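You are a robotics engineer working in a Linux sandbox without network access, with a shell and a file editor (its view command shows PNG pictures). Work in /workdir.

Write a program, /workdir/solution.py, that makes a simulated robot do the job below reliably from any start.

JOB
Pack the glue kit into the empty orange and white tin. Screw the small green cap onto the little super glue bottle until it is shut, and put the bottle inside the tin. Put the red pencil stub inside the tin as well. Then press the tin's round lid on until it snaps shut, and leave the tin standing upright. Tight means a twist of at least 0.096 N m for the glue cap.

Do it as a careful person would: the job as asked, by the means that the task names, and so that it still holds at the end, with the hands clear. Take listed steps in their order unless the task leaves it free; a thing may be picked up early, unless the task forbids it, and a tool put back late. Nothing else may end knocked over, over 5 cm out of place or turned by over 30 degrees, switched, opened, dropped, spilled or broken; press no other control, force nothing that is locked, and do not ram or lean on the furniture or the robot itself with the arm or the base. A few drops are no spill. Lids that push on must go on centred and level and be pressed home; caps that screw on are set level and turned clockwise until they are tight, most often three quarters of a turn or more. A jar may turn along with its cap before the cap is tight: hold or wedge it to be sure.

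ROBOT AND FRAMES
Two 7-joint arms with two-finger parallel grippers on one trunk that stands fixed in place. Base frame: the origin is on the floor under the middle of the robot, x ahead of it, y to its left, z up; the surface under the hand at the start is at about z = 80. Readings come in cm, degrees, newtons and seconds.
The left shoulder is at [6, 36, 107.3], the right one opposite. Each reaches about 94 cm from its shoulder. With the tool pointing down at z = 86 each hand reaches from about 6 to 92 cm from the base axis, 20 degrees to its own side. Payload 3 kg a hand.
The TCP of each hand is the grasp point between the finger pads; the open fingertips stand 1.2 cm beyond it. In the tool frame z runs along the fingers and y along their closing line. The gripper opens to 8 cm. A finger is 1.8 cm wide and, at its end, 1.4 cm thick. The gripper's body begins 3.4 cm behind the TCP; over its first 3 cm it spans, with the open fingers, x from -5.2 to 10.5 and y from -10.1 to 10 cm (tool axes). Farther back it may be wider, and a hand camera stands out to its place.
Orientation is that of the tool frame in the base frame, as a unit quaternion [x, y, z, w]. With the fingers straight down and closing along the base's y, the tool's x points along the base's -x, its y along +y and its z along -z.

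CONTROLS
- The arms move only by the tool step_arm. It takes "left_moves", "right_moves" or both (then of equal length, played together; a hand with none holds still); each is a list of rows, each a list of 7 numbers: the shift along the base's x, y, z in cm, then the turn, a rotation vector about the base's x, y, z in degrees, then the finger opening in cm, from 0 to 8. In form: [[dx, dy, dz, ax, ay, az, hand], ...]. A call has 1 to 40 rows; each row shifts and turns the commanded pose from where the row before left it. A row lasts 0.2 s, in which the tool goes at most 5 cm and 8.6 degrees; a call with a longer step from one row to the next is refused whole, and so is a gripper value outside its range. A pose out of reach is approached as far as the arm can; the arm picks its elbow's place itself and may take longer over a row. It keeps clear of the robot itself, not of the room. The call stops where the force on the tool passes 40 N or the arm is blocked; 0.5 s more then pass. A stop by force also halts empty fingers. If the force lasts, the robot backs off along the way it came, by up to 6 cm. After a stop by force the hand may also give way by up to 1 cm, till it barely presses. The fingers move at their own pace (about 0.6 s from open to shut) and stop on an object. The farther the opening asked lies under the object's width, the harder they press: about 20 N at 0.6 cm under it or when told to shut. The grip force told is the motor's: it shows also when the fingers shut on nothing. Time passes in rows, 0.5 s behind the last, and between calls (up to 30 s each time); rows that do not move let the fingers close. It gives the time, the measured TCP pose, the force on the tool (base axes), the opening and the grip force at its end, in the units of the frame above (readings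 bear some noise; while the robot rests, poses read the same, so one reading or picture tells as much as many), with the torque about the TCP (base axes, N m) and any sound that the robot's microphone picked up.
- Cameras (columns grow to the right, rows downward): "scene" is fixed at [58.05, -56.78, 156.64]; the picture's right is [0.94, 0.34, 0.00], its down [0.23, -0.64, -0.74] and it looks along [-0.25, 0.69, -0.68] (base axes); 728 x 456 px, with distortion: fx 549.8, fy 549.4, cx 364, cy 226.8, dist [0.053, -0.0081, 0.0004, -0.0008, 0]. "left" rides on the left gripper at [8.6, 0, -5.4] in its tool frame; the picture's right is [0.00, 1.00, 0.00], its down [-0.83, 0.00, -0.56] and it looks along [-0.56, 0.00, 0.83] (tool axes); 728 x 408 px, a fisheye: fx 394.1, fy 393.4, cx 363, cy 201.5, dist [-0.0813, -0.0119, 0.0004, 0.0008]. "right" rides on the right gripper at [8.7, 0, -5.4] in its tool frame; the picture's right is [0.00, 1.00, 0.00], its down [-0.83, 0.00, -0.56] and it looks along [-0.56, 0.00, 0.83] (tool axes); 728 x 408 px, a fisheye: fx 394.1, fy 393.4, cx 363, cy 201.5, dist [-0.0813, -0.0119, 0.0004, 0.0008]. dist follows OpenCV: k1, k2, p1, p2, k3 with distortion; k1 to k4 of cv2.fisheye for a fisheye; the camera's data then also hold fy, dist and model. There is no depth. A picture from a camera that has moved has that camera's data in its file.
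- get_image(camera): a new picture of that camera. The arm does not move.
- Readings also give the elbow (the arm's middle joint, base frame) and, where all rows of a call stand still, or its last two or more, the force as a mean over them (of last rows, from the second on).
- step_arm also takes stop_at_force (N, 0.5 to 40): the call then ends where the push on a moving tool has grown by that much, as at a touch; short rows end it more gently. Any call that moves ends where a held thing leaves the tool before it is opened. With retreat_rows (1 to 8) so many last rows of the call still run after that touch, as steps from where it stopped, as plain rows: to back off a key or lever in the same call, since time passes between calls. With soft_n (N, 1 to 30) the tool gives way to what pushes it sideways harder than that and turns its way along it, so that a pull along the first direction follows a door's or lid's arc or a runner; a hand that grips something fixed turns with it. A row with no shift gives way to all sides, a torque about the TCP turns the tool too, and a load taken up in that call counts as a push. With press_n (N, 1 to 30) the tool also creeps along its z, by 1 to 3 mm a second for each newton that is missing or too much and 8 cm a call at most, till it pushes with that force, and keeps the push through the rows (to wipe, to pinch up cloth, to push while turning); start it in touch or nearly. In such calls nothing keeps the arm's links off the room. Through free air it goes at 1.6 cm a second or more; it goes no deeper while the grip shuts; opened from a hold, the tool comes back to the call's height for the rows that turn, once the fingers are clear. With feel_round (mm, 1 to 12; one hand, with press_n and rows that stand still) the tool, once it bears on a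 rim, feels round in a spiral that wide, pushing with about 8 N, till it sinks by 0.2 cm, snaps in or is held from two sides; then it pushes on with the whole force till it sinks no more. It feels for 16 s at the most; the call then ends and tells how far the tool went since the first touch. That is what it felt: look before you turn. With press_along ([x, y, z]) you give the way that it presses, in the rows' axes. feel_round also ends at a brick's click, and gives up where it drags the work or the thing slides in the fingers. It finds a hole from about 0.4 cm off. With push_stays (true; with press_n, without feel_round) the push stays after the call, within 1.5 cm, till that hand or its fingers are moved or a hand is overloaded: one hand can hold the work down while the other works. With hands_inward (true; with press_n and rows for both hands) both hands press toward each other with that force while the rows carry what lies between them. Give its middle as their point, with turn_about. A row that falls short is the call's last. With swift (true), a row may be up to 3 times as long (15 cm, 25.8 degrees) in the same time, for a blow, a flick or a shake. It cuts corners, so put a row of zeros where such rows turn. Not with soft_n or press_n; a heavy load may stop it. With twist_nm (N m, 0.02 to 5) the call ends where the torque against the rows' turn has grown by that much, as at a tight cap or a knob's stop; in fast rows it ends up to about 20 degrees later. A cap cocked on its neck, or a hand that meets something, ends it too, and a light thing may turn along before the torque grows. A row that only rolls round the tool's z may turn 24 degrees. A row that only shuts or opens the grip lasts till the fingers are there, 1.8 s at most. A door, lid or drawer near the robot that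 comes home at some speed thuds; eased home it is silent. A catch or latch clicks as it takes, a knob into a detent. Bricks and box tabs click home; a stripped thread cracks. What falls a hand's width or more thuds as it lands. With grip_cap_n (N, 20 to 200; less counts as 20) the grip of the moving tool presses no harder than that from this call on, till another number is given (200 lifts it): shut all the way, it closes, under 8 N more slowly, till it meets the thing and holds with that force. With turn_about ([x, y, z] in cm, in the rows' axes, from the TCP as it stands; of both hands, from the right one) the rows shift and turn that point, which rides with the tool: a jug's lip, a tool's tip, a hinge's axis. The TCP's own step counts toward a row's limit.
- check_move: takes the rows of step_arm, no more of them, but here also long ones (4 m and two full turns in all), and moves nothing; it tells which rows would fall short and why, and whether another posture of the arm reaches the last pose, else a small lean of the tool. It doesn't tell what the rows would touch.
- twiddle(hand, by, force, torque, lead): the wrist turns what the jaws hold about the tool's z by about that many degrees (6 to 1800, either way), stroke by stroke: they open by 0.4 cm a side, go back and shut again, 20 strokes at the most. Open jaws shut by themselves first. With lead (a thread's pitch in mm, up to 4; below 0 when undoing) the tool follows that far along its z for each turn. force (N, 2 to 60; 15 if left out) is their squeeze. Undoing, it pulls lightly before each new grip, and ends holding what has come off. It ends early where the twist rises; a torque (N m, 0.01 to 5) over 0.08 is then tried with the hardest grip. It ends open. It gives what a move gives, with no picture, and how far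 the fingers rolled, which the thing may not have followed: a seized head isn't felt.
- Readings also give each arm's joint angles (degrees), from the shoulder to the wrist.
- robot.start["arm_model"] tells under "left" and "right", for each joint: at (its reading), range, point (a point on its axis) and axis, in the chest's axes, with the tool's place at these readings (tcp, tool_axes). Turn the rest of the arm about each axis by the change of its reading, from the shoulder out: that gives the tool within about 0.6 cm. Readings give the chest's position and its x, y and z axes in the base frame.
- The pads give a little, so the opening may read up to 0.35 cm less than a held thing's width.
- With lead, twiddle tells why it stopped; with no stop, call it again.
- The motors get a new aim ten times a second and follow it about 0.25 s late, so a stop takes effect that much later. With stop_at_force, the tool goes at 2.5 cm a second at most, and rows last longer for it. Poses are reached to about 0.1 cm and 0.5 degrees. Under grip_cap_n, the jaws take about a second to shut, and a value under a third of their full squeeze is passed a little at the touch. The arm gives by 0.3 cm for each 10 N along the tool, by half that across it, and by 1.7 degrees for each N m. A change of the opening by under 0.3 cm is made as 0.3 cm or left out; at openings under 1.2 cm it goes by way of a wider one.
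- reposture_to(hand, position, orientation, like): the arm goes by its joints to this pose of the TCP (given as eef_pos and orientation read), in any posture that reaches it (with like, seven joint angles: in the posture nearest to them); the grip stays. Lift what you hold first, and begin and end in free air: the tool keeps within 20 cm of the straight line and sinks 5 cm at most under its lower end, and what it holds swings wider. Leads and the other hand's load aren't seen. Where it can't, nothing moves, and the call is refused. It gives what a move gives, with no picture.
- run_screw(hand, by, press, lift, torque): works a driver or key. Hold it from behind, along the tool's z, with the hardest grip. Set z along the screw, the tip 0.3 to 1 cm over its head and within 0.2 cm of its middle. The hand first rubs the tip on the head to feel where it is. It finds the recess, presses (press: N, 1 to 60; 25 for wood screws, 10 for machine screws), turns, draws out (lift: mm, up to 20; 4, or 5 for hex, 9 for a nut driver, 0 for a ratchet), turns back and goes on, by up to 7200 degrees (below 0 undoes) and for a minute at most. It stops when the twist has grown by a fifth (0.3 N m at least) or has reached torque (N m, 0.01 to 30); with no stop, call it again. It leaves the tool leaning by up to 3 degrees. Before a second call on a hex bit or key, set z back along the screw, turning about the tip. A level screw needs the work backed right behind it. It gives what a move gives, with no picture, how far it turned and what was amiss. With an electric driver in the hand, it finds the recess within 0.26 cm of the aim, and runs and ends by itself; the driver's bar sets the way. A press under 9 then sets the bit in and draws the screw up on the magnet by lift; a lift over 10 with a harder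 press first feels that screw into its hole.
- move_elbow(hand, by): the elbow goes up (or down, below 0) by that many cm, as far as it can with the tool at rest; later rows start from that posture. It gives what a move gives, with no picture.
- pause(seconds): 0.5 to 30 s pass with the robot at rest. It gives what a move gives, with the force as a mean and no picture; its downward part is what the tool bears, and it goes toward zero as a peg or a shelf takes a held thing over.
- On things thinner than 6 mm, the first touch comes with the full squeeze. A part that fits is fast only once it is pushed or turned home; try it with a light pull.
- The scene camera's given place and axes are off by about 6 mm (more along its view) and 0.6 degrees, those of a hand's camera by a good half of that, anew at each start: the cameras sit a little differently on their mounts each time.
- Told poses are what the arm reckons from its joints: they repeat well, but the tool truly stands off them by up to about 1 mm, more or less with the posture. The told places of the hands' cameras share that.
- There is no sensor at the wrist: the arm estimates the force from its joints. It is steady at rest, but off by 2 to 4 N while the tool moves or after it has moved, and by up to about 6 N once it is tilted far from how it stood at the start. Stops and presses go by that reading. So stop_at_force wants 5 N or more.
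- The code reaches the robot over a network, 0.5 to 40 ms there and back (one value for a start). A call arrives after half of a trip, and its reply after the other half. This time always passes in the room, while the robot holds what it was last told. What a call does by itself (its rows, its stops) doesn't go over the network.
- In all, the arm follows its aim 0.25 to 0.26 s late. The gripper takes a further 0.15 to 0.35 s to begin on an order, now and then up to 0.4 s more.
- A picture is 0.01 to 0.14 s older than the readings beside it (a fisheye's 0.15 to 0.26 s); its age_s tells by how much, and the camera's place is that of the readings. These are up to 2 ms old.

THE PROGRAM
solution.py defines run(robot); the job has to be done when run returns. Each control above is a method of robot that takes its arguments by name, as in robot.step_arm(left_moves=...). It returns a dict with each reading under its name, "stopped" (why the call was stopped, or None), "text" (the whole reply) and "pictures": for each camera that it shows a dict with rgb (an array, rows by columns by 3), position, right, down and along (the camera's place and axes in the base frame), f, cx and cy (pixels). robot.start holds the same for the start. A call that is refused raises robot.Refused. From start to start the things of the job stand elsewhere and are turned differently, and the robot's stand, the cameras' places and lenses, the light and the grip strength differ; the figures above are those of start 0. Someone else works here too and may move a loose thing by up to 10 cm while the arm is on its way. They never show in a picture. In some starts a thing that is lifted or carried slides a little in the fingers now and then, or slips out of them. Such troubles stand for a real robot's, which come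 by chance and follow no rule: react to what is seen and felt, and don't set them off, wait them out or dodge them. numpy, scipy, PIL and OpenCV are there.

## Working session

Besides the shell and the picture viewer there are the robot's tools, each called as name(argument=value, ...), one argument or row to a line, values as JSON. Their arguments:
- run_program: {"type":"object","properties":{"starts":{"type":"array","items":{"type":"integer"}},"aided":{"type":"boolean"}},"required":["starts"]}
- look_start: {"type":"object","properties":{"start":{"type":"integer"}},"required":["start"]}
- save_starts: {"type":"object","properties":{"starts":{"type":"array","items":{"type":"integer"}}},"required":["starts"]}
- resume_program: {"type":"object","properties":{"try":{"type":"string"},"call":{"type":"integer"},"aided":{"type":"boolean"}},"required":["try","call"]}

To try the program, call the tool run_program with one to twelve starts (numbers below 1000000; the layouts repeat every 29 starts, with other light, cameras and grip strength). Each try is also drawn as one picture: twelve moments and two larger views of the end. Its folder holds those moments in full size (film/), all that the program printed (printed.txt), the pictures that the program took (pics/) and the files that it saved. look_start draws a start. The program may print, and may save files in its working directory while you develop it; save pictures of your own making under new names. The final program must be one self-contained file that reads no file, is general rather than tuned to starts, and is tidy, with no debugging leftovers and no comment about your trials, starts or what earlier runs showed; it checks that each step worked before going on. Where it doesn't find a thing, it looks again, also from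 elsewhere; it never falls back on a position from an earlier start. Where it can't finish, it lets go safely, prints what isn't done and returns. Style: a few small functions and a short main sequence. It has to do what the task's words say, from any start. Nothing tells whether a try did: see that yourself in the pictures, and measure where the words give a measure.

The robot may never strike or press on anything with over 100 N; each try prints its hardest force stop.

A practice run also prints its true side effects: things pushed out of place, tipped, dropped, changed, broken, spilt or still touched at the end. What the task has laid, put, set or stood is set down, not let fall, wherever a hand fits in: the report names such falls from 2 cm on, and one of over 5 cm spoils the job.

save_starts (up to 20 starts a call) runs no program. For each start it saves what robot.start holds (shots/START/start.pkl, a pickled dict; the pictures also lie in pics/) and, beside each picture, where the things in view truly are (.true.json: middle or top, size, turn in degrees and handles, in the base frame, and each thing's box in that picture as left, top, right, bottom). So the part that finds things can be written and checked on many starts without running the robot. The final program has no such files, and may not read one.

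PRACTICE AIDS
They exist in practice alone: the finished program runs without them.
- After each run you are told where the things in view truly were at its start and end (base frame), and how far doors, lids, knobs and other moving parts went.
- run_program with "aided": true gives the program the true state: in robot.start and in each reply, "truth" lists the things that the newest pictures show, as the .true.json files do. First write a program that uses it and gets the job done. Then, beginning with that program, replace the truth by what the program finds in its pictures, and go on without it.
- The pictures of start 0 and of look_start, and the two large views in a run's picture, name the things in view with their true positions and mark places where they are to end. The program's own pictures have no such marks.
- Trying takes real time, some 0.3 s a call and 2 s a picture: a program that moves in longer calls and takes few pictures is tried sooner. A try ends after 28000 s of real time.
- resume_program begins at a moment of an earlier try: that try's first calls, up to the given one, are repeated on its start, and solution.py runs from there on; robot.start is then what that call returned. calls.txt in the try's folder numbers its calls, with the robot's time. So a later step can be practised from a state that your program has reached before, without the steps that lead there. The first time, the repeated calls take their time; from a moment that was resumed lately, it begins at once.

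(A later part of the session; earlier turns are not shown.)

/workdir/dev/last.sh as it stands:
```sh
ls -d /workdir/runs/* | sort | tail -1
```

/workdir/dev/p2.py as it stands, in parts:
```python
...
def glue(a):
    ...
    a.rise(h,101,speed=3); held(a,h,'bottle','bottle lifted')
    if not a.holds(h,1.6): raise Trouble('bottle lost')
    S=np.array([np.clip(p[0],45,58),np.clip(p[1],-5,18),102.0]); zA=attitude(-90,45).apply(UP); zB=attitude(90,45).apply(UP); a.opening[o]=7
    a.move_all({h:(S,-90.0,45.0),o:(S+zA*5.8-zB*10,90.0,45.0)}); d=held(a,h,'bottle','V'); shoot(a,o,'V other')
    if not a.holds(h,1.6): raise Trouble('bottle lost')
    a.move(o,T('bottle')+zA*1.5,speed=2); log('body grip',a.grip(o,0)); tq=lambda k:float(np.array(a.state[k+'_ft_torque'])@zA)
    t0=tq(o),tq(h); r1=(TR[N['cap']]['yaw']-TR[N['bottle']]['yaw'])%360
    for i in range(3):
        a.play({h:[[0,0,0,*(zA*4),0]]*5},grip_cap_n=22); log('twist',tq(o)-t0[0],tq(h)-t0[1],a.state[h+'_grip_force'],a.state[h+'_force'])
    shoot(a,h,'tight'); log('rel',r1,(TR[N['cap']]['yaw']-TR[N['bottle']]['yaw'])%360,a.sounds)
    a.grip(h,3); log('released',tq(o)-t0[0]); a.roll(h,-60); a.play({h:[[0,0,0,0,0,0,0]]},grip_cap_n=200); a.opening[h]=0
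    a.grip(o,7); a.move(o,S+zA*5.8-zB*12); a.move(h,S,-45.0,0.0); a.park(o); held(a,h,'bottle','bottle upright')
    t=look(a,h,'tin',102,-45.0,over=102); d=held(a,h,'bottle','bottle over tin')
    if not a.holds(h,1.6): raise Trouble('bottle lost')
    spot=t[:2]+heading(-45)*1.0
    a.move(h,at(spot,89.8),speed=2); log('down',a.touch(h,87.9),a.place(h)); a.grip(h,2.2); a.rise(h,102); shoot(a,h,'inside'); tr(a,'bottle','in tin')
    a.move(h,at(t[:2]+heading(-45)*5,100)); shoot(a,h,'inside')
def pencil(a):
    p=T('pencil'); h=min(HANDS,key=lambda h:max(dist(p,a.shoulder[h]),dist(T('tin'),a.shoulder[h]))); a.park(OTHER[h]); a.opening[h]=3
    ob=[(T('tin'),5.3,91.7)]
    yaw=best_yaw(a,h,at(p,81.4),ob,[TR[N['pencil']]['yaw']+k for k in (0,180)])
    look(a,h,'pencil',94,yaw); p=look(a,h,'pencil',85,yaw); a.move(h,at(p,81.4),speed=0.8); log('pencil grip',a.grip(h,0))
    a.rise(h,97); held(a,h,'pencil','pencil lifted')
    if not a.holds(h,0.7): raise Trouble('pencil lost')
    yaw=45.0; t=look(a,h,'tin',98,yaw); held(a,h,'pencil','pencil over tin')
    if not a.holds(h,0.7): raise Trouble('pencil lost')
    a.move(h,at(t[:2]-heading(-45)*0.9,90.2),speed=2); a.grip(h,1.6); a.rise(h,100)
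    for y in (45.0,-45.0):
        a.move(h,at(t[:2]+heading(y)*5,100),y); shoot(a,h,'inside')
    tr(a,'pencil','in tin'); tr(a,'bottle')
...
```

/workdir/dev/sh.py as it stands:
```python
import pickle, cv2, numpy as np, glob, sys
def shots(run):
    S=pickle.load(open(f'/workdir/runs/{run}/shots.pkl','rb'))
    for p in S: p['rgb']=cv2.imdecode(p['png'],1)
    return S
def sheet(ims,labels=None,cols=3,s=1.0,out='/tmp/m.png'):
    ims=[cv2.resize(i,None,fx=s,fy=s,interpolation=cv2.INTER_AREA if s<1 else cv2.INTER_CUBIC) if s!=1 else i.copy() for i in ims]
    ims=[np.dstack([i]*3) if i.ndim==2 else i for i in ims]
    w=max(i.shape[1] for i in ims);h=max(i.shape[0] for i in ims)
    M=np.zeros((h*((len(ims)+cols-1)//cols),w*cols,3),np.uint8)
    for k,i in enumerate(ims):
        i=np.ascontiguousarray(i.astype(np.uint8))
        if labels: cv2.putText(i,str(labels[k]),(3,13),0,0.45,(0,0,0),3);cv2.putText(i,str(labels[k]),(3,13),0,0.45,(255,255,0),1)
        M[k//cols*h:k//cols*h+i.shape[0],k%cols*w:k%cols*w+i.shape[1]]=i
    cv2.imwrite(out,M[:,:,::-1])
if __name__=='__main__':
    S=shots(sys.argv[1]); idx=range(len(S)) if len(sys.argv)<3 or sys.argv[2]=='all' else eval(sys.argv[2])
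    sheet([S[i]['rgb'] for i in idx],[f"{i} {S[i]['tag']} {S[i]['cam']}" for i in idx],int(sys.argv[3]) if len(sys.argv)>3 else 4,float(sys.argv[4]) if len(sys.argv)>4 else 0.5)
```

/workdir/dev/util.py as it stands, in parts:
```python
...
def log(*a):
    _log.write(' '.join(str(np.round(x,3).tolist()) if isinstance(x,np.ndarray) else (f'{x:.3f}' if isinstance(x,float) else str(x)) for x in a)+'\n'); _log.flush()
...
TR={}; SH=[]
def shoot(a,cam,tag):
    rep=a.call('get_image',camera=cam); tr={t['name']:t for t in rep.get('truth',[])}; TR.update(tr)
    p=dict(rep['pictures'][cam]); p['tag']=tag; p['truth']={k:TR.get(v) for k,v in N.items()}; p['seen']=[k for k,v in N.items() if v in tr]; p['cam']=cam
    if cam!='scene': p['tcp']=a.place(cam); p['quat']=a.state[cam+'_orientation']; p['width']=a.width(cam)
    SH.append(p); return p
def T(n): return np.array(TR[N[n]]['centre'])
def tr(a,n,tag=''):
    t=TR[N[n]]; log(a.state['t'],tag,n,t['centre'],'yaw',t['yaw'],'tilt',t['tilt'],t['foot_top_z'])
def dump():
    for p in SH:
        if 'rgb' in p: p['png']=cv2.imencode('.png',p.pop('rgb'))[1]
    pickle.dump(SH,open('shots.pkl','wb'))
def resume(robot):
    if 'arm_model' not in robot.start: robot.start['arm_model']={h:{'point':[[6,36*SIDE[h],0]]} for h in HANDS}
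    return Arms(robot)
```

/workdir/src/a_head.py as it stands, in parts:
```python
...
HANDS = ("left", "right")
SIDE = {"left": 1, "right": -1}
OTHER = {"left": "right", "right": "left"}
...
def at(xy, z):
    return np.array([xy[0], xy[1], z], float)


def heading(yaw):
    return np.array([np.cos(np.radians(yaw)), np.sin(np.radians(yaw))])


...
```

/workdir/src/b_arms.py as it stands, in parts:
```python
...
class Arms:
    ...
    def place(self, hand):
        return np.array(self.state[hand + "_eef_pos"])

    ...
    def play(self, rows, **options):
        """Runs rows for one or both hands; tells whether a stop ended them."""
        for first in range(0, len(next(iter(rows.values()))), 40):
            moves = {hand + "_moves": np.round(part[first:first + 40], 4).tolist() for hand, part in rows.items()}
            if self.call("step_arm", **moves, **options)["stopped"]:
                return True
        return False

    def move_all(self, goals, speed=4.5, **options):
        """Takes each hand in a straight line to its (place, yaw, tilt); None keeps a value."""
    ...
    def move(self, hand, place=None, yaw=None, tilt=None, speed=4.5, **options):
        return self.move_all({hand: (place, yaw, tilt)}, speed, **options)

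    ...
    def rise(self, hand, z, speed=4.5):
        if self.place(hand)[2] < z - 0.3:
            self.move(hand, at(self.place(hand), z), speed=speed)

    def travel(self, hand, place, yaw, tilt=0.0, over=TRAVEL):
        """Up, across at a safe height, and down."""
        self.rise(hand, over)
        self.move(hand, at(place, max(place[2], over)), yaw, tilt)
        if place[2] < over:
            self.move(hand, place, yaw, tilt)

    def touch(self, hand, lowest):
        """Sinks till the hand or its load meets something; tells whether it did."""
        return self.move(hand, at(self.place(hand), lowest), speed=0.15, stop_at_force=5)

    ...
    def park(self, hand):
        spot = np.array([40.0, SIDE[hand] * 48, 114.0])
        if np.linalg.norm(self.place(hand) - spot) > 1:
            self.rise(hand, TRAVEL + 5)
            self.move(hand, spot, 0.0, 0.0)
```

```bash
cd /workdir && cat $(dev/last.sh)/log.txt | cut -c1-200
```

```text
start [51.99, 0.37, 93.47] [-1.1, -1.7, 0.6] 
press 6 [52.01, 0.35, 93.46] [-2.8, 0.0, 7.3] 
press 10 [52.02, 0.35, 93.45] [-2.0, -1.7, 9.2] 
press 14 [52.03, 0.34, 93.45] [-2.6, -1.1, 13.7] 
press 18 [52.02, 0.33, 93.42] [-1.7, 0.6, 18.4] 
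press 22 [52.04, 0.29, 93.41] [-2.7, 1.8, 23.3] 
press 26 [52.05, 0.25, 93.41] [-2.3, 0.3, 27.3] 
press 30 [52.06, 0.22, 93.41] [-2.5, 0.5, 29.6] 
press 30 [52.06, 0.19, 93.41] [-2.8, 1.2, 29.9] 
178.600  lid [52.0, 0.2, 92.0] yaw -90.000 tilt 0 [91.9, 92.2]
178.600  tin [52.0, 0.2, 85.8] yaw 174.000 tilt 0 [80.0, 91.7]
180.100  lid [52.0, 0.2, 92.1] yaw -90.000 tilt 0 [91.9, 92.2]
180.100  tin [52.0, 0.3, 85.8] yaw 174.000 tilt 0 [80.0, 91.7]
touch (3, 0) [54.95, 0.31, 93.46] [-0.4, -0.7, 0.4] 
pressed [55.07, 0.22, 93.42] [-3.2, 2.4, 28.7] 
187.900  lid [52.0, 0.2, 92.1] yaw -90.000 tilt 0 [91.9, 92.2]
187.900  tin [52.1, 0.2, 85.8] yaw 174.000 tilt 0 [80.0, 91.7]
touch (-3, 0) [48.99, 0.39, 93.45] [-0.6, -1.4, 0.7] 
pressed [49.08, 0.26, 93.42] [-5.6, 3.5, 30.1] 
195.200  lid [52.1, 0.1, 92.1] yaw -90.000 tilt 0 [91.9, 92.2]
195.200  tin [52.1, 0.1, 85.8] yaw 174.000 tilt 0 [80.0, 91.7]
touch (0, 3) [51.98, 3.42, 93.46] [-1.3, -0.8, 1.4] 
pressed [52.07, 3.34, 93.4] [-5.0, 4.8, 29.4] 
202.300  lid [52.2, 0.0, 92.1] yaw -90.000 tilt 0 [91.9, 92.2]
202.300  tin [52.2, 0.0, 85.8] yaw 174.000 tilt 0 [80.0, 91.7]
touch (0, -3) [52.06, -2.57, 93.46] [-0.5, -0.2, 0.6] 
pressed [52.12, -2.68, 93.4] [-2.5, 1.9, 28.5] 
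210.400  lid [52.2, -0.1, 92.1] yaw -90.000 tilt 0 [91.9, 92.2]
210.400  tin [52.2, 0.0, 85.8] yaw 174.000 tilt 0 [80.0, 91.7]
touch (0, 0) [51.93, 0.21, 93.47] [-2.2, -1.9, 0.7] 
pressed [52.03, 0.13, 93.41] [-7.7, 2.1, 30.7] 
218.800  lid [52.3, -0.1, 92.1] yaw -90.000 tilt 0 [91.9, 92.2]
218.800  tin [52.3, -0.1, 85.8] yaw 174.000 tilt 0 [80.0, 91.7]
```

```bash
cd /workdir && cat > dev/e3.py <<'E'
def run(robot):
    a=resume(robot); a.opening={'left':8,'right':8}
    c0=a.call
    def call(control,**k):
        r=c0(control,**k); log(control,a.state['t'],a.place('left'),a.state['left_force'],a.state['right_force'],[l for l in r['text'].splitlines() if not l.startswith(('left_','right_','chest','t:','left j','right j','truth'))][:3] if control!='get_image' else ''); return r
    a.call=call
    for h in HANDS: shoot(a,h,'x')
    mid=lambda:(a.place('left')+a.place('right'))/2
    u=np.array([0,1.0,0]); 
    def pair(p,z,d,**kw): return a.move_all({h:(at(p,z)+SIDE[h]*u*d,0.0,0.0) for h in HANDS},**kw)
    def carry(d,sp):
        n=int(np.ceil(np.linalg.norm(d)/sp)); a.play({h:[[*(d/n),0,0,0,8]]*n for h in HANDS})
    carry(at(T('tin')-T('lid')+mid(),93.1)-mid(),0.25); p=mid(); shoot(a,'left','x'); tr(a,'lid')
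    a.play({h:[[0,SIDE[h]*0.4,0,0,0,0,8]]*5 for h in HANDS}); shoot(a,'left','x'); tr(a,'lid'); pair(p,100,14); h='left'; a.park(OTHER[h])
    a.opening[h]=0; a.travel(h,at(T('tin'),100),0.0); shoot(a,h,'x'); p=T('tin'); tr(a,'lid','laid'); tr(a,'tin'); a.move(h,at(p,94),speed=2); a.touch(h,92.5); log('lid top',a.place(h))
    a.play({h:[[0,0,0,0,0,0,0]]*12},press_n=28); log('pressed',a.place(h),a.sounds); a.rise(h,100); shoot(a,h,'shut'); tr(a,'lid')
    dump()
E
cat src/a_head.py src/b_arms.py dev/util.py dev/e3.py > solution.py
```

```text
(no output)
```

resume_program(
  try="runs/018_start4",
  call=127,
  aided=true,
)

```text
start 4: the program ran to its end; ended at 159 s after 16 calls; force stops 0; side effects: none; picture: runs/020_start4/film.png
truly, at the start (base frame, cm): super glue bottle middle [59.7, 16.4, 83.9], turned 106.0 degrees; wood varnish tin middle [51.9, 0.4, 85.8], turned 174.0 degrees; pencil stub middle [42.2, -37.1, 80.4], turned -126.0 degrees; sanding block middle [62.5, -17.0, 81.5], turned -82.0 degrees; glue cap middle [52.0, 20.0, 81.4], turned -90.0 degrees; lid middle [48.0, -28.0, 80.2], turned -90.0 degrees; pine spacer block middle [76.5, 35.0, 80.9], turned -10.0 degrees; torn glue card middle [65.6, -34.7, 80.0], turned -15.0 degrees; clamping batten middle [84.5, 35.0, 80.9], turned -84.0 degrees
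truly, at the end (base frame, cm): wood varnish tin middle [52.0, 0.3, 85.8], turned 174.0 degrees; lid middle [51.9, 0.3, 92.1], turned -91.0 degrees; sanding block middle [62.5, -17.0, 81.5], turned -82.0 degrees; bar clamp screw handle middle [76.4, -7.9, 81.3], turned to 0.0 degrees (shut -432.0, open 4032.0); bar clamp clutch lever middle [83.1, -12.9, 81.3], turned to -0.0 degrees (shut 0.0, open 14.0); bar clamp pad middle [80.6, -18.6, 81.3], slid to 0.0 (shut -0.3, open 2.8); bar clamp jaw middle [84.6, -14.1, 81.3], slid to 12.25 (shut 3.0, open 32.5); torn glue card middle [65.6, -34.7, 80.0], turned -15.0 degrees; digital caliper middle [90.4, -1.9, 80.4], turned -89.0 degrees; caliper slider middle [91.3, 5.1, 80.8], slid to 0.0 (shut 0.0, open 15.0); maple test piece middle [64.0, -63.5, 80.9], turned -86.0 degrees; bar clamp middle [81.9, -10.8, 81.3], turned -69.0 degrees
truly, parts that move: bar clamp screw handle turns from -432 (shut) to 4032 (open) degrees: 0 at the start, 0 to 0 on the way, 0 at the end; caliper slider slides from 0 (shut) to 150 (open) mm: 0 at the start, 0 to 0 on the way, 0 at the end; bar clamp clutch lever turns from 0 (shut) to 14 (open) degrees: -0 at the start, -0 to -0 on the way, -0 at the end; bar clamp jaw slides from 30 (shut) to 325 (open) mm: 122.5 at the start, 122.5 to 122.5 on the way, 122.5 at the end; bar clamp pad slides from -3 (shut) to 28 (open) mm: 0 at the start, 0 to 0 on the way, 0 at the end
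```

```bash
cd /workdir && cat $(dev/last.sh)/log.txt | cut -c1-200
```

```text
get_image 144.000 [51.9, 10.84, 93.81] [-1.1, 11.0, -0.6] [1.9, -14.1, -0.6] 
get_image 144.000 [51.9, 10.84, 93.81] [-1.1, 11.0, -0.6] [1.9, -14.1, -0.6] 
step_arm 145.200 [51.95, 10.78, 93.12] [-1.9, 9.4, 3.4] [0.7, -11.7, 1.0] []
get_image 145.200 [51.95, 10.78, 93.12] [-1.9, 9.4, 3.4] [0.7, -11.7, 1.0] 
145.200  lid [52.0, 0.3, 92.0] yaw -90.000 tilt 0 [91.9, 92.2]
step_arm 146.800 [51.86, 12.39, 93.14] [-2.7, -1.7, -1.3] [-0.4, -1.2, -2.1] []
get_image 146.800 [51.86, 12.39, 93.14] [-2.7, -1.7, -1.3] [-0.4, -1.2, -2.1] 
146.800  lid [51.9, 0.4, 92.1] yaw -91.000 tilt 0 [91.9, 92.2]
step_arm 147.700 [51.95, 14.44, 99.97] [0.2, 0.9, -1.2] [1.6, -1.1, -1.5] []
step_arm 148.400 [51.92, 14.37, 100.04] [0.0, -0.4, 0.5] [1.2, -0.6, -2.4] []
step_arm 150.700 [51.92, 14.37, 100.03] [-1.2, -0.1, 0.4] [0.2, 0.1, -1.4] []
step_arm 152.600 [51.83, 0.42, 99.93] [-1.8, 0.6, 1.2] [0.9, -0.5, -0.6] []
get_image 152.600 [51.83, 0.42, 99.93] [-1.8, 0.6, 1.2] [0.9, -0.5, -0.6] 
152.600 laid lid [51.9, 0.4, 92.1] yaw -91.000 tilt 0 [91.9, 92.2]
152.600  tin [51.9, 0.4, 85.8] yaw 174.000 tilt 0 [80.0, 91.7]
step_arm 153.700 [51.91, 0.42, 94.03] [-1.8, -0.8, 0.5] [0.2, -0.9, -1.5] []
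step_arm 155.600 [51.92, 0.37, 93.46] [-2.1, -1.1, 0.9] [0.0, -1.1, -1.6] ['heard: snap', "stopped in row 7 (left hand): the force on the tool changed by as much as was asked; the commanded pose now l
lid top [51.92, 0.37, 93.46]
step_arm 158.500 [52.01, 0.31, 93.41] [-6.6, 3.2, 28.5] [-0.3, -1.1, -1.6] []
pressed [52.01, 0.31, 93.41] heard: snap
step_arm 159.400 [51.9, 0.4, 98.82] [-0.7, -1.1, -0.6] [1.2, 0.0, -1.4] []
get_image 159.400 [51.9, 0.4, 98.82] [-0.7, -1.1, -0.6] [1.2, 0.0, -1.4] 
159.400  lid [51.9, 0.3, 92.1] yaw -91.000 tilt 0 [91.9, 92.2]
```

```bash
cd /workdir && cat > dev/e3.py <<'E'
def run(robot):
    a=resume(robot); a.opening={'left':8,'right':8}
    for h in HANDS: shoot(a,h,'x')
    mid=lambda:(a.place('left')+a.place('right'))/2
    u=np.array([0,1.0,0]); 
    def pair(p,z,d,**kw): return a.move_all({h:(at(p,z)+SIDE[h]*u*d,0.0,0.0) for h in HANDS},**kw)
    def carry(d,sp):
        n=int(np.ceil(np.linalg.norm(d)/sp)); a.play({h:[[*(d/n),0,0,0,8]]*n for h in HANDS})
    carry(at(T('tin')-T('lid')+mid()+[0.8,0,0],93.2)-mid(),0.25); p=mid()
    a.play({h:[[0,SIDE[h]*0.4,0,0,0,0,8]]*5 for h in HANDS}); pair(p,100,14); h='left'; a.park(OTHER[h])
    a.opening[h]=0; a.travel(h,at(T('tin'),100),0.0)
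    try:
      for i in range(8):
        shoot(a,h,'lid laid'); log('offset',T('lid')-T('tin'),TR['lid']['tilt'],TR['lid']['foot_top_z'],T('tin'))
        a.move(h,at(T('tin'),93.8),speed=2)
        a.move(h,at(T('tin'),92.3),speed=0.05,stop_at_force=24); log('pressed',a.place(h),a.state['left_force'],a.sounds)
        a.rise(h,95); a.move(h,at(T('tin'),100))
        if 'snap' in a.sounds: break
        shoot(a,h,'lid laid'); log('offset',T('lid')-T('tin'),TR['lid']['tilt'],TR['lid']['foot_top_z'],T('tin'))
        d=T('lid')[:2]-T('tin')[:2]; n=np.linalg.norm(d); e=d/n
        p=T('lid')[:2]+e*(5.25+0.9+0.5)
        a.move(h,at(p,95)); a.move(h,at(p,93.0),speed=0.5); a.move(h,at(p-e*(0.5+0.15),93.0),speed=0.1); a.move(h,at(p,93.2),speed=0.3); a.rise(h,96); a.move(h,at(T('tin'),100))
      shoot(a,h,'shut'); tr(a,'lid'); tr(a,'tin')
    finally: dump()
E
cat src/a_head.py src/b_arms.py dev/util.py dev/e3.py > solution.py
```

```text
(no output)
```

resume_program(
  try="runs/018_start4",
  call=127,
  aided=true,
)

```text
start 4: the program ran to its end; ended at 197 s after 38 calls; force stops 0; side effects: none; picture: runs/021_start4/film.png
truly, at the start (base frame, cm): super glue bottle middle [59.7, 16.4, 83.9], turned 106.0 degrees; wood varnish tin middle [51.9, 0.4, 85.8], turned 174.0 degrees; pencil stub middle [42.2, -37.1, 80.4], turned -126.0 degrees; sanding block middle [62.5, -17.0, 81.5], turned -82.0 degrees; glue cap middle [52.0, 20.0, 81.4], turned -90.0 degrees; lid middle [48.0, -28.0, 80.2], turned -90.0 degrees; pine spacer block middle [76.5, 35.0, 80.9], turned -10.0 degrees; torn glue card middle [65.6, -34.7, 80.0], turned -15.0 degrees; clamping batten middle [84.5, 35.0, 80.9], turned -84.0 degrees
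truly, at the end (base frame, cm): wood varnish tin middle [52.0, 0.3, 85.8], turned 174.0 degrees; lid middle [52.3, 0.3, 91.9], turned -90.0 degrees; sanding block middle [62.5, -17.0, 81.5], turned -82.0 degrees; bar clamp screw handle middle [76.4, -7.9, 81.3], turned to 0.0 degrees (shut -432.0, open 4032.0); bar clamp clutch lever middle [83.1, -12.9, 81.3], turned to -0.0 degrees (shut 0.0, open 14.0); bar clamp pad middle [80.6, -18.6, 81.3], slid to 0.0 (shut -0.3, open 2.8); bar clamp jaw middle [84.6, -14.1, 81.3], slid to 12.25 (shut 3.0, open 32.5); torn glue card middle [65.6, -34.7, 80.0], turned -15.0 degrees; maple test piece middle [64.0, -63.5, 80.9], turned -86.0 degrees; digital caliper middle [90.4, -1.9, 80.4], turned -89.0 degrees; caliper slider middle [91.3, 5.1, 80.8], slid to 0.0 (shut 0.0, open 15.0); bar clamp middle [81.9, -10.8, 81.3], turned -69.0 degrees
truly, parts that move: bar clamp screw handle turns from -432 (shut) to 4032 (open) degrees: 0 at the start, 0 to 0 on the way, 0 at the end; bar clamp pad slides from -3 (shut) to 28 (open) mm: 0 at the start, 0 to 0 on the way, 0 at the end; bar clamp clutch lever turns from 0 (shut) to 14 (open) degrees: -0 at the start, -0 to -0 on the way, -0 at the end; bar clamp jaw slides from 30 (shut) to 325 (open) mm: 122.5 at the start, 122.5 to 122.5 on the way, 122.5 at the end; caliper slider slides from 0 (shut) to 150 (open) mm: 0 at the start, 0 to 0 on the way, 0 at the end
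```

```bash
cd /workdir && cat $(dev/last.sh)/log.txt | cut -c1-200; python3 dev/sh.py 021_start4 all 3 0.8
```

```text
offset [0.8, 0.0, 6.1] 0 [91.7, 92.0] [51.9, 0.4, 85.8]
pressed [51.89, 0.32, 93.23] [-5.1, 2.6, 20.6] 
offset [0.8, 0.0, 6.1] 0 [91.7, 92.0] [51.9, 0.4, 85.8]
offset [0.5, 0.0, 6.1] 0 [91.7, 92.0] [51.9, 0.4, 85.8]
pressed [51.87, 0.33, 93.25] [-4.1, -0.1, 21.0] 
offset [0.5, 0.0, 6.1] 0 [91.7, 92.0] [52.0, 0.3, 85.8]
offset [0.3, 0.0, 6.1] 0 [91.7, 92.0] [52.0, 0.3, 85.8]
pressed [52.07, 0.24, 93.28] [-3.0, -1.4, 4.3] heard: snap
197.400  lid [52.3, 0.3, 91.9] yaw -90.000 tilt 0 [91.7, 92.0]
197.400  tin [52.0, 0.3, 85.8] yaw 174.000 tilt 0 [80.0, 91.7]
```

View /tmp/m.png

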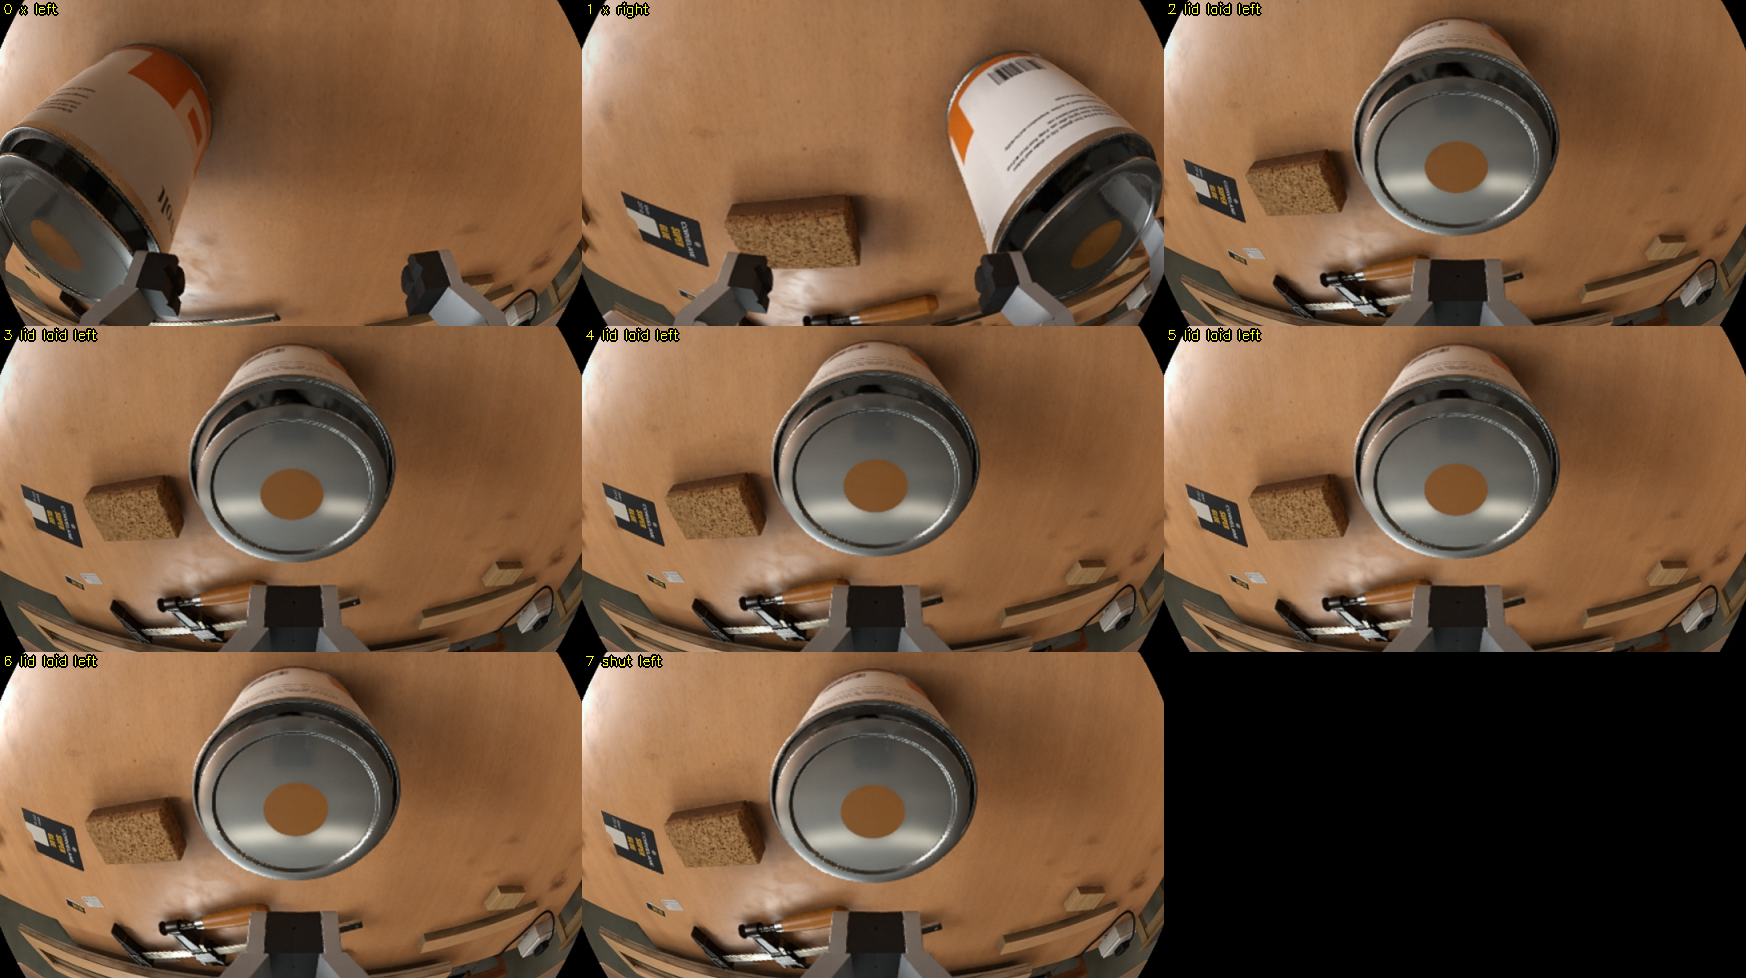

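```bash
cd /workdir && python3 - <<'E'
s=open('dev/p2.py').read()
s=s.replace("""a.move(h,at(p,94),speed=2); a.touch(h,92.5); log('lid top',a.place(h))
    a.play({h:[[0,0,0,0,0,0,0]]*12},press_n=28);""","""a.move(h,at(p,93.8),speed=2); a.move(h,at(p,92.3),speed=0.05,stop_at_force=26);""")
s=s.replace("grip_cap_n=22","grip_cap_n=30").replace("a.move(h,at(t[:2]-heading(-45)*0.9,90.2),speed=2)","a.move(h,at(t[:2]-heading(-45)*0.9,89.9),speed=2)")
open('dev/p2.py','w').write(s)
E
cat src/a_head.py src/b_arms.py dev/util.py dev/p2.py > solution.py
```

```text
(no output)
```

run_program(
  starts=[5,6,7,8,9,10,11,12,13,14],
  aided=true,
)

```text
start 5: the program ran to its end; ended at 164 s after 142 calls; force stops 0; side effects: none; picture: runs/022_start5/film.png
truly, at the start (base frame, cm): super glue bottle middle [44.2, 16.6, 83.9], turned 38.0 degrees; wood varnish tin middle [59.4, 1.4, 85.8], turned -100.0 degrees; pencil stub middle [39.5, -24.6, 80.4], turned 180.0 degrees; glue cap middle [52.0, 25.0, 81.4], turned -90.0 degrees; sanding block middle [62.5, -12.0, 81.5], turned -82.0 degrees; lid middle [48.0, -23.0, 80.2], turned -90.0 degrees; torn glue card middle [65.6, -29.7, 80.0], turned -15.0 degrees; pine spacer block middle [76.5, 40.0, 80.9], turned -10.0 degrees; card shim middle [78.5, -27.5, 80.0], turned -78.0 degrees; bar clamp pad middle [80.6, -13.6, 81.3], slid to 0.0 (shut -0.3, open 2.8); bar clamp screw handle middle [76.4, -2.9, 81.3], turned to 0.0 degrees (shut -432.0, open 4032.0); clamping batten middle [84.5, 40.0, 80.9], turned -84.0 degrees
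truly, at the end (base frame, cm): wood varnish tin middle [59.4, 1.4, 85.8], turned -100.0 degrees; maple test piece middle [64.0, -58.5, 80.9], turned -86.0 degrees
truly, parts that move: bar clamp pad slides from -3 (shut) to 28 (open) mm: 0 at the start, 0 to 0 on the way, 0 at the end; bar clamp screw handle turns from -432 (shut) to 4032 (open) degrees: 0 at the start, 0 to 0 on the way, 0 at the end; caliper slider slides from 0 (shut) to 150 (open) mm: 0 at the start, 0 to 0 on the way, 0 at the end; bar clamp clutch lever turns from 0 (shut) to 14 (open) degrees: -0 at the start, -0 to -0 on the way, -0 at the end; bar clamp jaw slides from 30 (shut) to 325 (open) mm: 122.5 at the start, 122.5 to 122.5 on the way, 122.5 at the end; caliper power button slides from 0 (shut) to 1 (open) mm: -0 at the start, -0 to -0 on the way, -0 at the end

start 6: the program ran to its end; ended at 177 s after 148 calls; force stops 0; side effects: none; picture: runs/022_start6/film.png
truly, at the start (base frame, cm): super glue bottle middle [49.8, 25.3, 83.9], turned -142.0 degrees; wood varnish tin middle [37.9, 2.4, 85.8], turned 129.0 degrees; pencil stub middle [42.0, -15.0, 80.4], turned -144.0 degrees; sanding block middle [62.5, -17.0, 81.5], turned -82.0 degrees; bar clamp screw handle middle [76.4, -7.9, 81.3], turned to 0.0 degrees (shut -432.0, open 4032.0); bar clamp pad middle [80.6, -18.6, 81.3], slid to 0.0 (shut -0.3, open 2.8); bar clamp clutch lever middle [83.1, -12.9, 81.3], turned to -0.0 degrees (shut 0.0, open 14.0); lid middle [48.0, -28.0, 80.2], turned -90.0 degrees; bar clamp jaw middle [84.6, -14.1, 81.3], slid to 12.25 (shut 3.0, open 32.5); glue cap middle [52.0, 20.0, 81.4], turned -90.0 degrees; torn glue card middle [65.6, -34.7,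 80.0], turned -15.0 degrees; bar clamp middle [81.9, -10.8, 81.3], turned -69.0 degrees; card shim middle [78.5, -32.5, 80.0], turned -78.0 degrees; pine spacer block middle [76.5, 35.0, 80.9], turned -10.0 degrees
truly, at the end (base frame, cm): wood varnish tin middle [38.1, 2.2, 85.8], turned 129.0 degrees; maple test piece middle [64.0, -63.5, 80.9], turned -86.0 degrees; torn glue card middle [65.6, -34.7, 80.0], turned -15.0 degrees
truly, parts that move: bar clamp screw handle turns from -432 (shut) to 4032 (open) degrees: 0 at the start, 0 to 0 on the way, 0 at the end; bar clamp pad slides from -3 (shut) to 28 (open) mm: 0 at the start, 0 to 0 on the way, 0 at the end; bar clamp clutch lever turns from 0 (shut) to 14 (open) degrees: -0 at the start, -0 to -0 on the way, -0 at the end; bar clamp jaw slides from 30 (shut) to 325 (open) mm: 122.5 at the start, 122.5 to 122.5 on the way, 122.5 at the end; caliper slider slides from 0 (shut) to 150 (open) mm: 0 at the start, 0 to 0 on the way, 0 at the end; caliper power button slides from 0 (shut) to 1 (open) mm: -0 at the start, -0 to -0 on the way, -0 at the end; caliper zero button slides from 0 (shut) to 1 (open) mm: -0 at the start, -0 to -0 on the way, -0 at the end

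start 7: the program ran to its end; ended at 158 s after 137 calls; force stops 1, the hardest at 40 N; side effects: none; picture: runs/022_start7/film.png
truly, at the start (base frame, cm): super glue bottle middle [59.7, 15.3, 83.9], turned 153.0 degrees; wood varnish tin middle [38.4, -13.7, 85.8], turned 63.0 degrees; pencil stub middle [37.4, -30.7, 80.4], turned 114.0 degrees; glue cap middle [52.0, 20.0, 81.4], turned -90.0 degrees; torn glue card middle [65.6, -34.7, 80.0], turned -15.0 degrees; lid middle [48.0, -28.0, 80.2], turned -90.0 degrees; sanding block middle [62.5, -17.0, 81.5], turned -82.0 degrees; card shim middle [78.5, -32.5, 80.0], turned -78.0 degrees; pine spacer block middle [76.5, 35.0, 80.9], turned -10.0 degrees; card shim middle [81.0, -38.5, 80.0], turned -110.0 degrees
truly, at the end (base frame, cm): super glue bottle middle [45.3, -17.3, 84.3], turned -164.0 degrees; wood varnish tin middle [44.7, -16.6, 85.8], turned 63.0 degrees; pencil stub middle [44.1, -15.9, 80.8], turned -134.0 degrees; glue cap middle [45.3, -17.3, 87.2], turned 59.0 degrees; lid middle [48.0, -28.0, 80.2], turned -90.0 degrees; sanding block middle [62.5, -17.0, 81.5], turned -82.0 degrees; torn glue card middle [65.6, -34.7, 80.0], turned -15.0 degrees
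truly, parts that move: bar clamp screw handle turns from -432 (shut) to 4032 (open) degrees: 0 at the start, 0 to 0 on the way, 0 at the end; bar clamp pad slides from -3 (shut) to 28 (open) mm: 0 at the start, 0 to 0 on the way, 0 at the end; caliper slider slides from 0 (shut) to 150 (open) mm: 0 at the start, 0 to 0 on the way, 0 at the end; bar clamp clutch lever turns from 0 (shut) to 14 (open) degrees: -0 at the start, -0 to -0 on the way, -0 at the end; bar clamp jaw slides from 30 (shut) to 325 (open) mm: 122.5 at the start, 122.5 to 122.5 on the way, 122.5 at the end; caliper power button slides from 0 (shut) to 1 (open) mm: -0 at the start, -0 to -0 on the way, -0 at the end; caliper zero button slides from 0 (shut) to 1 (open) mm: -0 at the start, -0 to -0 on the way, -0 at the end

start 8: the program ran to its end; ended at 158 s after 143 calls; force stops 0; side effects: none; picture: runs/022_start8/film.png
truly, at the start (base frame, cm): super glue bottle middle [49.1, 14.0, 83.9], turned -130.0 degrees; wood varnish tin middle [62.8, 5.5, 85.8], turned 1.0 degrees; pencil stub middle [41.5, -15.8, 80.4], turned 85.0 degrees; glue cap middle [57.0, 25.0, 81.4], turned -90.0 degrees; lid middle [53.0, -23.0, 80.2], turned -90.0 degrees; sanding block middle [67.5, -12.0, 81.5], turned -82.0 degrees; torn glue card middle [70.6, -29.7, 80.0], turned -15.0 degrees
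truly, at the end (base frame, cm): super glue bottle middle [64.5, 3.6, 84.3], turned -83.0 degrees; wood varnish tin middle [63.8, 4.3, 85.8], turned 1.0 degrees; lid middle [53.0, -23.0, 80.2], turned -90.0 degrees; glue cap middle [64.5, 3.6, 87.1], turned 20.0 degrees; sanding block middle [67.5, -12.0, 81.5], turned -82.0 degrees; torn glue card middle [70.6, -29.7, 80.0], turned -15.0 degrees
truly, parts that move: bar clamp screw handle turns from -432 (shut) to 4032 (open) degrees: 0 at the start, 0 to 0 on the way, 0 at the end; bar clamp clutch lever turns from 0 (shut) to 14 (open) degrees: -0 at the start, -0 to -0 on the way, -0 at the end; bar clamp pad slides from -3 (shut) to 28 (open) mm: 0 at the start, 0 to 0 on the way, 0 at the end; bar clamp jaw slides from 30 (shut) to 325 (open) mm: 122.5 at the start, 122.5 to 122.5 on the way, 122.5 at the end; caliper slider slides from 0 (shut) to 150 (open) mm: 0 at the start, 0 to 0 on the way, 0 at the end; caliper power button slides from 0 (shut) to 1 (open) mm: -0 at the start, -0 to -0 on the way, -0 at the end

start 9: the program ran to its end; ended at 178 s after 156 calls; force stops 0; side effects: none; picture: runs/022_start9/film.png
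truly, at the start (base frame, cm): super glue bottle middle [62.9, -2.5, 83.9], turned -160.0 degrees; wood varnish tin middle [50.9, 2.3, 85.8], turned 91.0 degrees; pencil stub middle [39.7, -4.1, 80.4], turned 18.0 degrees; glue cap middle [52.0, 25.0, 81.4], turned -90.0 degrees; pine spacer block middle [76.5, 40.0, 80.9], turned -10.0 degrees; lid middle [48.0, -23.0, 80.2], turned -90.0 degrees; sanding block middle [62.5, -12.0, 81.5], turned -82.0 degrees; clamping batten middle [84.5, 40.0, 80.9], turned -84.0 degrees
truly, at the end (base frame, cm): wood varnish tin middle [48.0, 6.2, 85.8], turned 92.0 degrees; maple test piece middle [64.0, -58.5, 80.9], turned -86.0 degrees
truly, parts that move: bar clamp screw handle turns from -432 (shut) to 4032 (open) degrees: 0 at the start, 0 to 0 on the way, 0 at the end; bar clamp pad slides from -3 (shut) to 28 (open) mm: 0 at the start, 0 to 0 on the way, 0 at the end; bar clamp clutch lever turns from 0 (shut) to 14 (open) degrees: -0 at the start, -0 to -0 on the way, -0 at the end; bar clamp jaw slides from 30 (shut) to 325 (open) mm: 122.5 at the start, 122.5 to 122.5 on the way, 122.5 at the end; caliper slider slides from 0 (shut) to 150 (open) mm: 0 at the start, 0 to 0 on the way, 0 at the end; caliper power button slides from 0 (shut) to 1 (open) mm: -0 at the start, -0 to -0 on the way, -0 at the end

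start 10: the program ran to its end; ended at 183 s after 158 calls; force stops 1, the hardest at 40 N; side effects: none; picture: runs/022_start10/film.png
truly, at the start (base frame, cm): super glue bottle middle [46.8, 21.3, 83.9], turned 41.0 degrees; wood varnish tin middle [49.0, 6.5, 85.8], turned 89.0 degrees; pencil stub middle [36.3, -25.6, 80.4], turned -13.0 degrees; sanding block middle [62.5, -12.0, 81.5], turned -82.0 degrees; lid middle [48.0, -23.0, 80.2], turned -90.0 degrees; glue cap middle [52.0, 25.0, 81.4], turned -90.0 degrees; torn glue card middle [65.6, -29.7, 80.0], turned -15.0 degrees; bar clamp pad middle [80.6, -13.6, 81.3], slid to 0.0 (shut -0.3, open 2.8); pine spacer block middle [76.5, 40.0, 80.9], turned -10.0 degrees; bar clamp screw handle middle [76.4, -2.9, 81.3], turned to 0.0 degrees (shut -432.0, open 4032.0); card shim middle [78.5, -27.5, 80.0], turned -78.0 degrees
truly, at the end (base frame, cm): wood varnish tin middle [53.9, 5.4, 85.8], turned 89.0 degrees; maple test piece middle [64.0, -58.5, 80.9], turned -86.0 degrees
truly, parts that move: bar clamp pad slides from -3 (shut) to 28 (open) mm: 0 at the start, 0 to 0 on the way, 0 at the end; bar clamp screw handle turns from -432 (shut) to 4032 (open) degrees: 0 at the start, 0 to 0 on the way, 0 at the end; bar clamp clutch lever turns from 0 (shut) to 14 (open) degrees: -0 at the start, -0 to -0 on the way, -0 at the end; bar clamp jaw slides from 30 (shut) to 325 (open) mm: 122.5 at the start, 122.5 to 122.5 on the way, 122.5 at the end; caliper slider slides from 0 (shut) to 150 (open) mm: 0 at the start, 0 to 0 on the way, 0 at the end; caliper power button slides from 0 (shut) to 1 (open) mm: -0 at the start, -0 to -0 on the way, -0 at the end; caliper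 zero button slides from 0 (shut) to 1 (open) mm: -0 at the start, -0 to -0 on the way, -0 at the end

start 11: the program ran to its end; ended at 183 s after 156 calls; force stops 0; side effects: none; picture: runs/022_start11/film.png
truly, at the start (base frame, cm): super glue bottle middle [41.4, 26.4, 83.9], turned 9.0 degrees; wood varnish tin middle [53.4, 13.8, 85.8], turned -112.0 degrees; pencil stub middle [38.4, 9.7, 80.4], turned -62.0 degrees; glue cap middle [52.0, 25.0, 81.4], turned -90.0 degrees; sanding block middle [62.5, -12.0, 81.5], turned -82.0 degrees; pine spacer block middle [76.5, 40.0, 80.9], turned -10.0 degrees; bar clamp screw handle middle [76.4, -2.9, 81.3], turned to 0.0 degrees (shut -432.0, open 4032.0)
truly, at the end (base frame, cm): wood varnish tin middle [56.5, 12.8, 85.8], turned -112.0 degrees; maple test piece middle [64.0, -58.5, 80.9], turned -86.0 degrees; lid middle [56.5, 12.8, 91.9], turned -90.0 degrees
truly, parts that move: bar clamp screw handle turns from -432 (shut) to 4032 (open) degrees: 0 at the start, 0 to 0 on the way, 0 at the end; bar clamp clutch lever turns from 0 (shut) to 14 (open) degrees: -0 at the start, -0 to -0 on the way, -0 at the end; caliper slider slides from 0 (shut) to 150 (open) mm: 0 at the start, 0 to 0 on the way, 0 at the end; bar clamp pad slides from -3 (shut) to 28 (open) mm: 0 at the start, 0 to 0 on the way, 0 at the end; bar clamp jaw slides from 30 (shut) to 325 (open) mm: 122.5 at the start, 122.5 to 122.5 on the way, 122.5 at the end

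start 12: the program ran to its end; ended at 185 s after 164 calls; force stops 0; side effects: none; picture: runs/022_start12/film.png
truly, at the start (base frame, cm): super glue bottle middle [39.8, 7.1, 83.9], turned 53.0 degrees; wood varnish tin middle [48.6, -2.2, 85.8], turned -84.0 degrees; pencil stub middle [41.0, -12.8, 80.4], turned -153.0 degrees; glue cap middle [52.0, 20.0, 81.4], turned -90.0 degrees; sanding block middle [62.5, -17.0, 81.5], turned -82.0 degrees; lid middle [48.0, -28.0, 80.2], turned -90.0 degrees; torn glue card middle [65.6, -34.7, 80.0], turned -15.0 degrees; bar clamp pad middle [80.6, -18.6, 81.3], slid to 0.0 (shut -0.3, open 2.8); card shim middle [78.5, -32.5, 80.0], turned -78.0 degrees; bar clamp screw handle middle [76.4, -7.9, 81.3], turned to 0.0 degrees (shut -432.0, open 4032.0)
truly, at the end (base frame, cm): wood varnish tin middle [55.4, -1.2, 85.8], turned -81.0 degrees; maple test piece middle [64.0, -63.5, 80.9], turned -86.0 degrees; torn glue card middle [65.6, -34.7, 80.0], turned -15.0 degrees
truly, parts that move: bar clamp pad slides from -3 (shut) to 28 (open) mm: 0 at the start, 0 to 0 on the way, 0 at the end; bar clamp screw handle turns from -432 (shut) to 4032 (open) degrees: 0 at the start, 0 to 0 on the way, 0 at the end; bar clamp clutch lever turns from 0 (shut) to 14 (open) degrees: -0 at the start, -0 to -0 on the way, -0 at the end; bar clamp jaw slides from 30 (shut) to 325 (open) mm: 122.5 at the start, 122.5 to 122.5 on the way, 122.5 at the end; caliper slider slides from 0 (shut) to 150 (open) mm: 0 at the start, 0 to 0 on the way, 0 at the end; caliper zero button slides from 0 (shut) to 1 (open) mm: -0 at the start, -0 to -0 on the way, -0 at the end; caliper power button slides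 from 0 (shut) to 1 (open) mm: -0 at the start, -0 to -0 on the way, -0 at the end

start 13: the program ran to its end; ended at 174 s after 154 calls; force stops 0; side effects: none; picture: runs/022_start13/film.png
truly, at the start (base frame, cm): super glue bottle middle [52.3, 44.3, 83.9], turned 132.0 degrees; wood varnish tin middle [39.8, -1.3, 85.8], turned -70.0 degrees; pencil stub middle [32.1, 10.6, 80.4], turned 43.0 degrees; sanding block middle [57.5, -7.0, 81.5], turned -82.0 degrees; glue cap middle [47.0, 30.0, 81.4], turned -90.0 degrees; lid middle [43.0, -18.0, 80.2], turned -90.0 degrees; bar clamp screw handle middle [71.4, 2.1, 81.3], turned to 0.0 degrees (shut -432.0, open 4032.0)
truly, at the end (base frame, cm): super glue bottle middle [46.8, 10.0, 84.3], turned 140.0 degrees; wood varnish tin middle [45.9, 10.8, 85.8], turned -71.0 degrees; pencil stub middle [45.2, 11.3, 80.8], turned 45.0 degrees; glue cap middle [46.8, 10.0, 87.1], turned 28.0 degrees; lid middle [43.0, -18.0, 80.2], turned -90.0 degrees; torn glue card middle [60.6, -24.7, 80.0], turned -15.0 degrees; sanding block middle [57.5, -7.0, 81.5], turned -82.0 degrees; card shim middle [73.5, -22.5, 80.0], turned -78.0 degrees
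truly, parts that move: bar clamp screw handle turns from -432 (shut) to 4032 (open) degrees: 0 at the start, 0 to 0 on the way, 0 at the end; bar clamp pad slides from -3 (shut) to 28 (open) mm: 0 at the start, 0 to 0 on the way, 0 at the end; bar clamp clutch lever turns from 0 (shut) to 14 (open) degrees: -0 at the start, -0 to -0 on the way, -0 at the end; bar clamp jaw slides from 30 (shut) to 325 (open) mm: 122.5 at the start, 122.5 to 122.5 on the way, 122.5 at the end; caliper slider slides from 0 (shut) to 150 (open) mm: 0 at the start, 0 to 0 on the way, 0 at the end; caliper zero button slides from 0 (shut) to 1 (open) mm: -0 at the start, -0 to -0 on the way, -0 at the end; caliper power button slides from 0 (shut) to 1 (open) mm: -0 at the start, -0 to -0 on the way, -0 at the end

start 14: the program ran to its end; ended at 165 s after 146 calls; force stops 0; side effects: none; picture: runs/022_start14/film.png
truly, at the start (base frame, cm): super glue bottle middle [76.2, 32.3, 83.9], turned 170.0 degrees; wood varnish tin middle [41.9, 3.4, 85.8], turned 162.0 degrees; pencil stub middle [48.1, 18.5, 80.4], turned 148.0 degrees; glue cap middle [52.0, 30.0, 81.4], turned -90.0 degrees; sanding block middle [62.5, -7.0, 81.5], turned -82.0 degrees; lid middle [48.0, -18.0, 80.2], turned -90.0 degrees
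truly, at the end (base frame, cm): super glue bottle middle [38.8, 2.7, 84.3], turned -168.0 degrees; wood varnish tin middle [38.0, 3.5, 85.8], turned 164.0 degrees; pencil stub middle [37.4, 4.0, 80.8], turned -135.0 degrees; glue cap middle [38.8, 2.7, 87.2], turned 38.0 degrees; lid middle [48.0, -18.0, 80.2], turned -90.0 degrees; torn glue card middle [65.6, -24.7, 80.0], turned -15.0 degrees; sanding block middle [62.5, -7.0, 81.5], turned -82.0 degrees
truly, parts that move: bar clamp screw handle turns from -432 (shut) to 4032 (open) degrees: 0 at the start, 0 to 0 on the way, 0 at the end; bar clamp pad slides from -3 (shut) to 28 (open) mm: 0 at the start, 0 to 0 on the way, 0 at the end; bar clamp clutch lever turns from 0 (shut) to 14 (open) degrees: -0 at the start, -0 to -0 on the way, -0 at the end; caliper slider slides from 0 (shut) to 150 (open) mm: 0 at the start, 0 to 0 on the way, 0 at the end; bar clamp jaw slides from 30 (shut) to 325 (open) mm: 122.5 at the start, 122.5 to 122.5 on the way, 122.5 at the end; caliper power button slides from 0 (shut) to 1 (open) mm: -0 at the start, -0 to -0 on the way, -0 at the end; caliper zero button slides from 0 (shut) to 1 (open) mm: -0 at the start, -0 to -0 on the way, -0 at the end
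```

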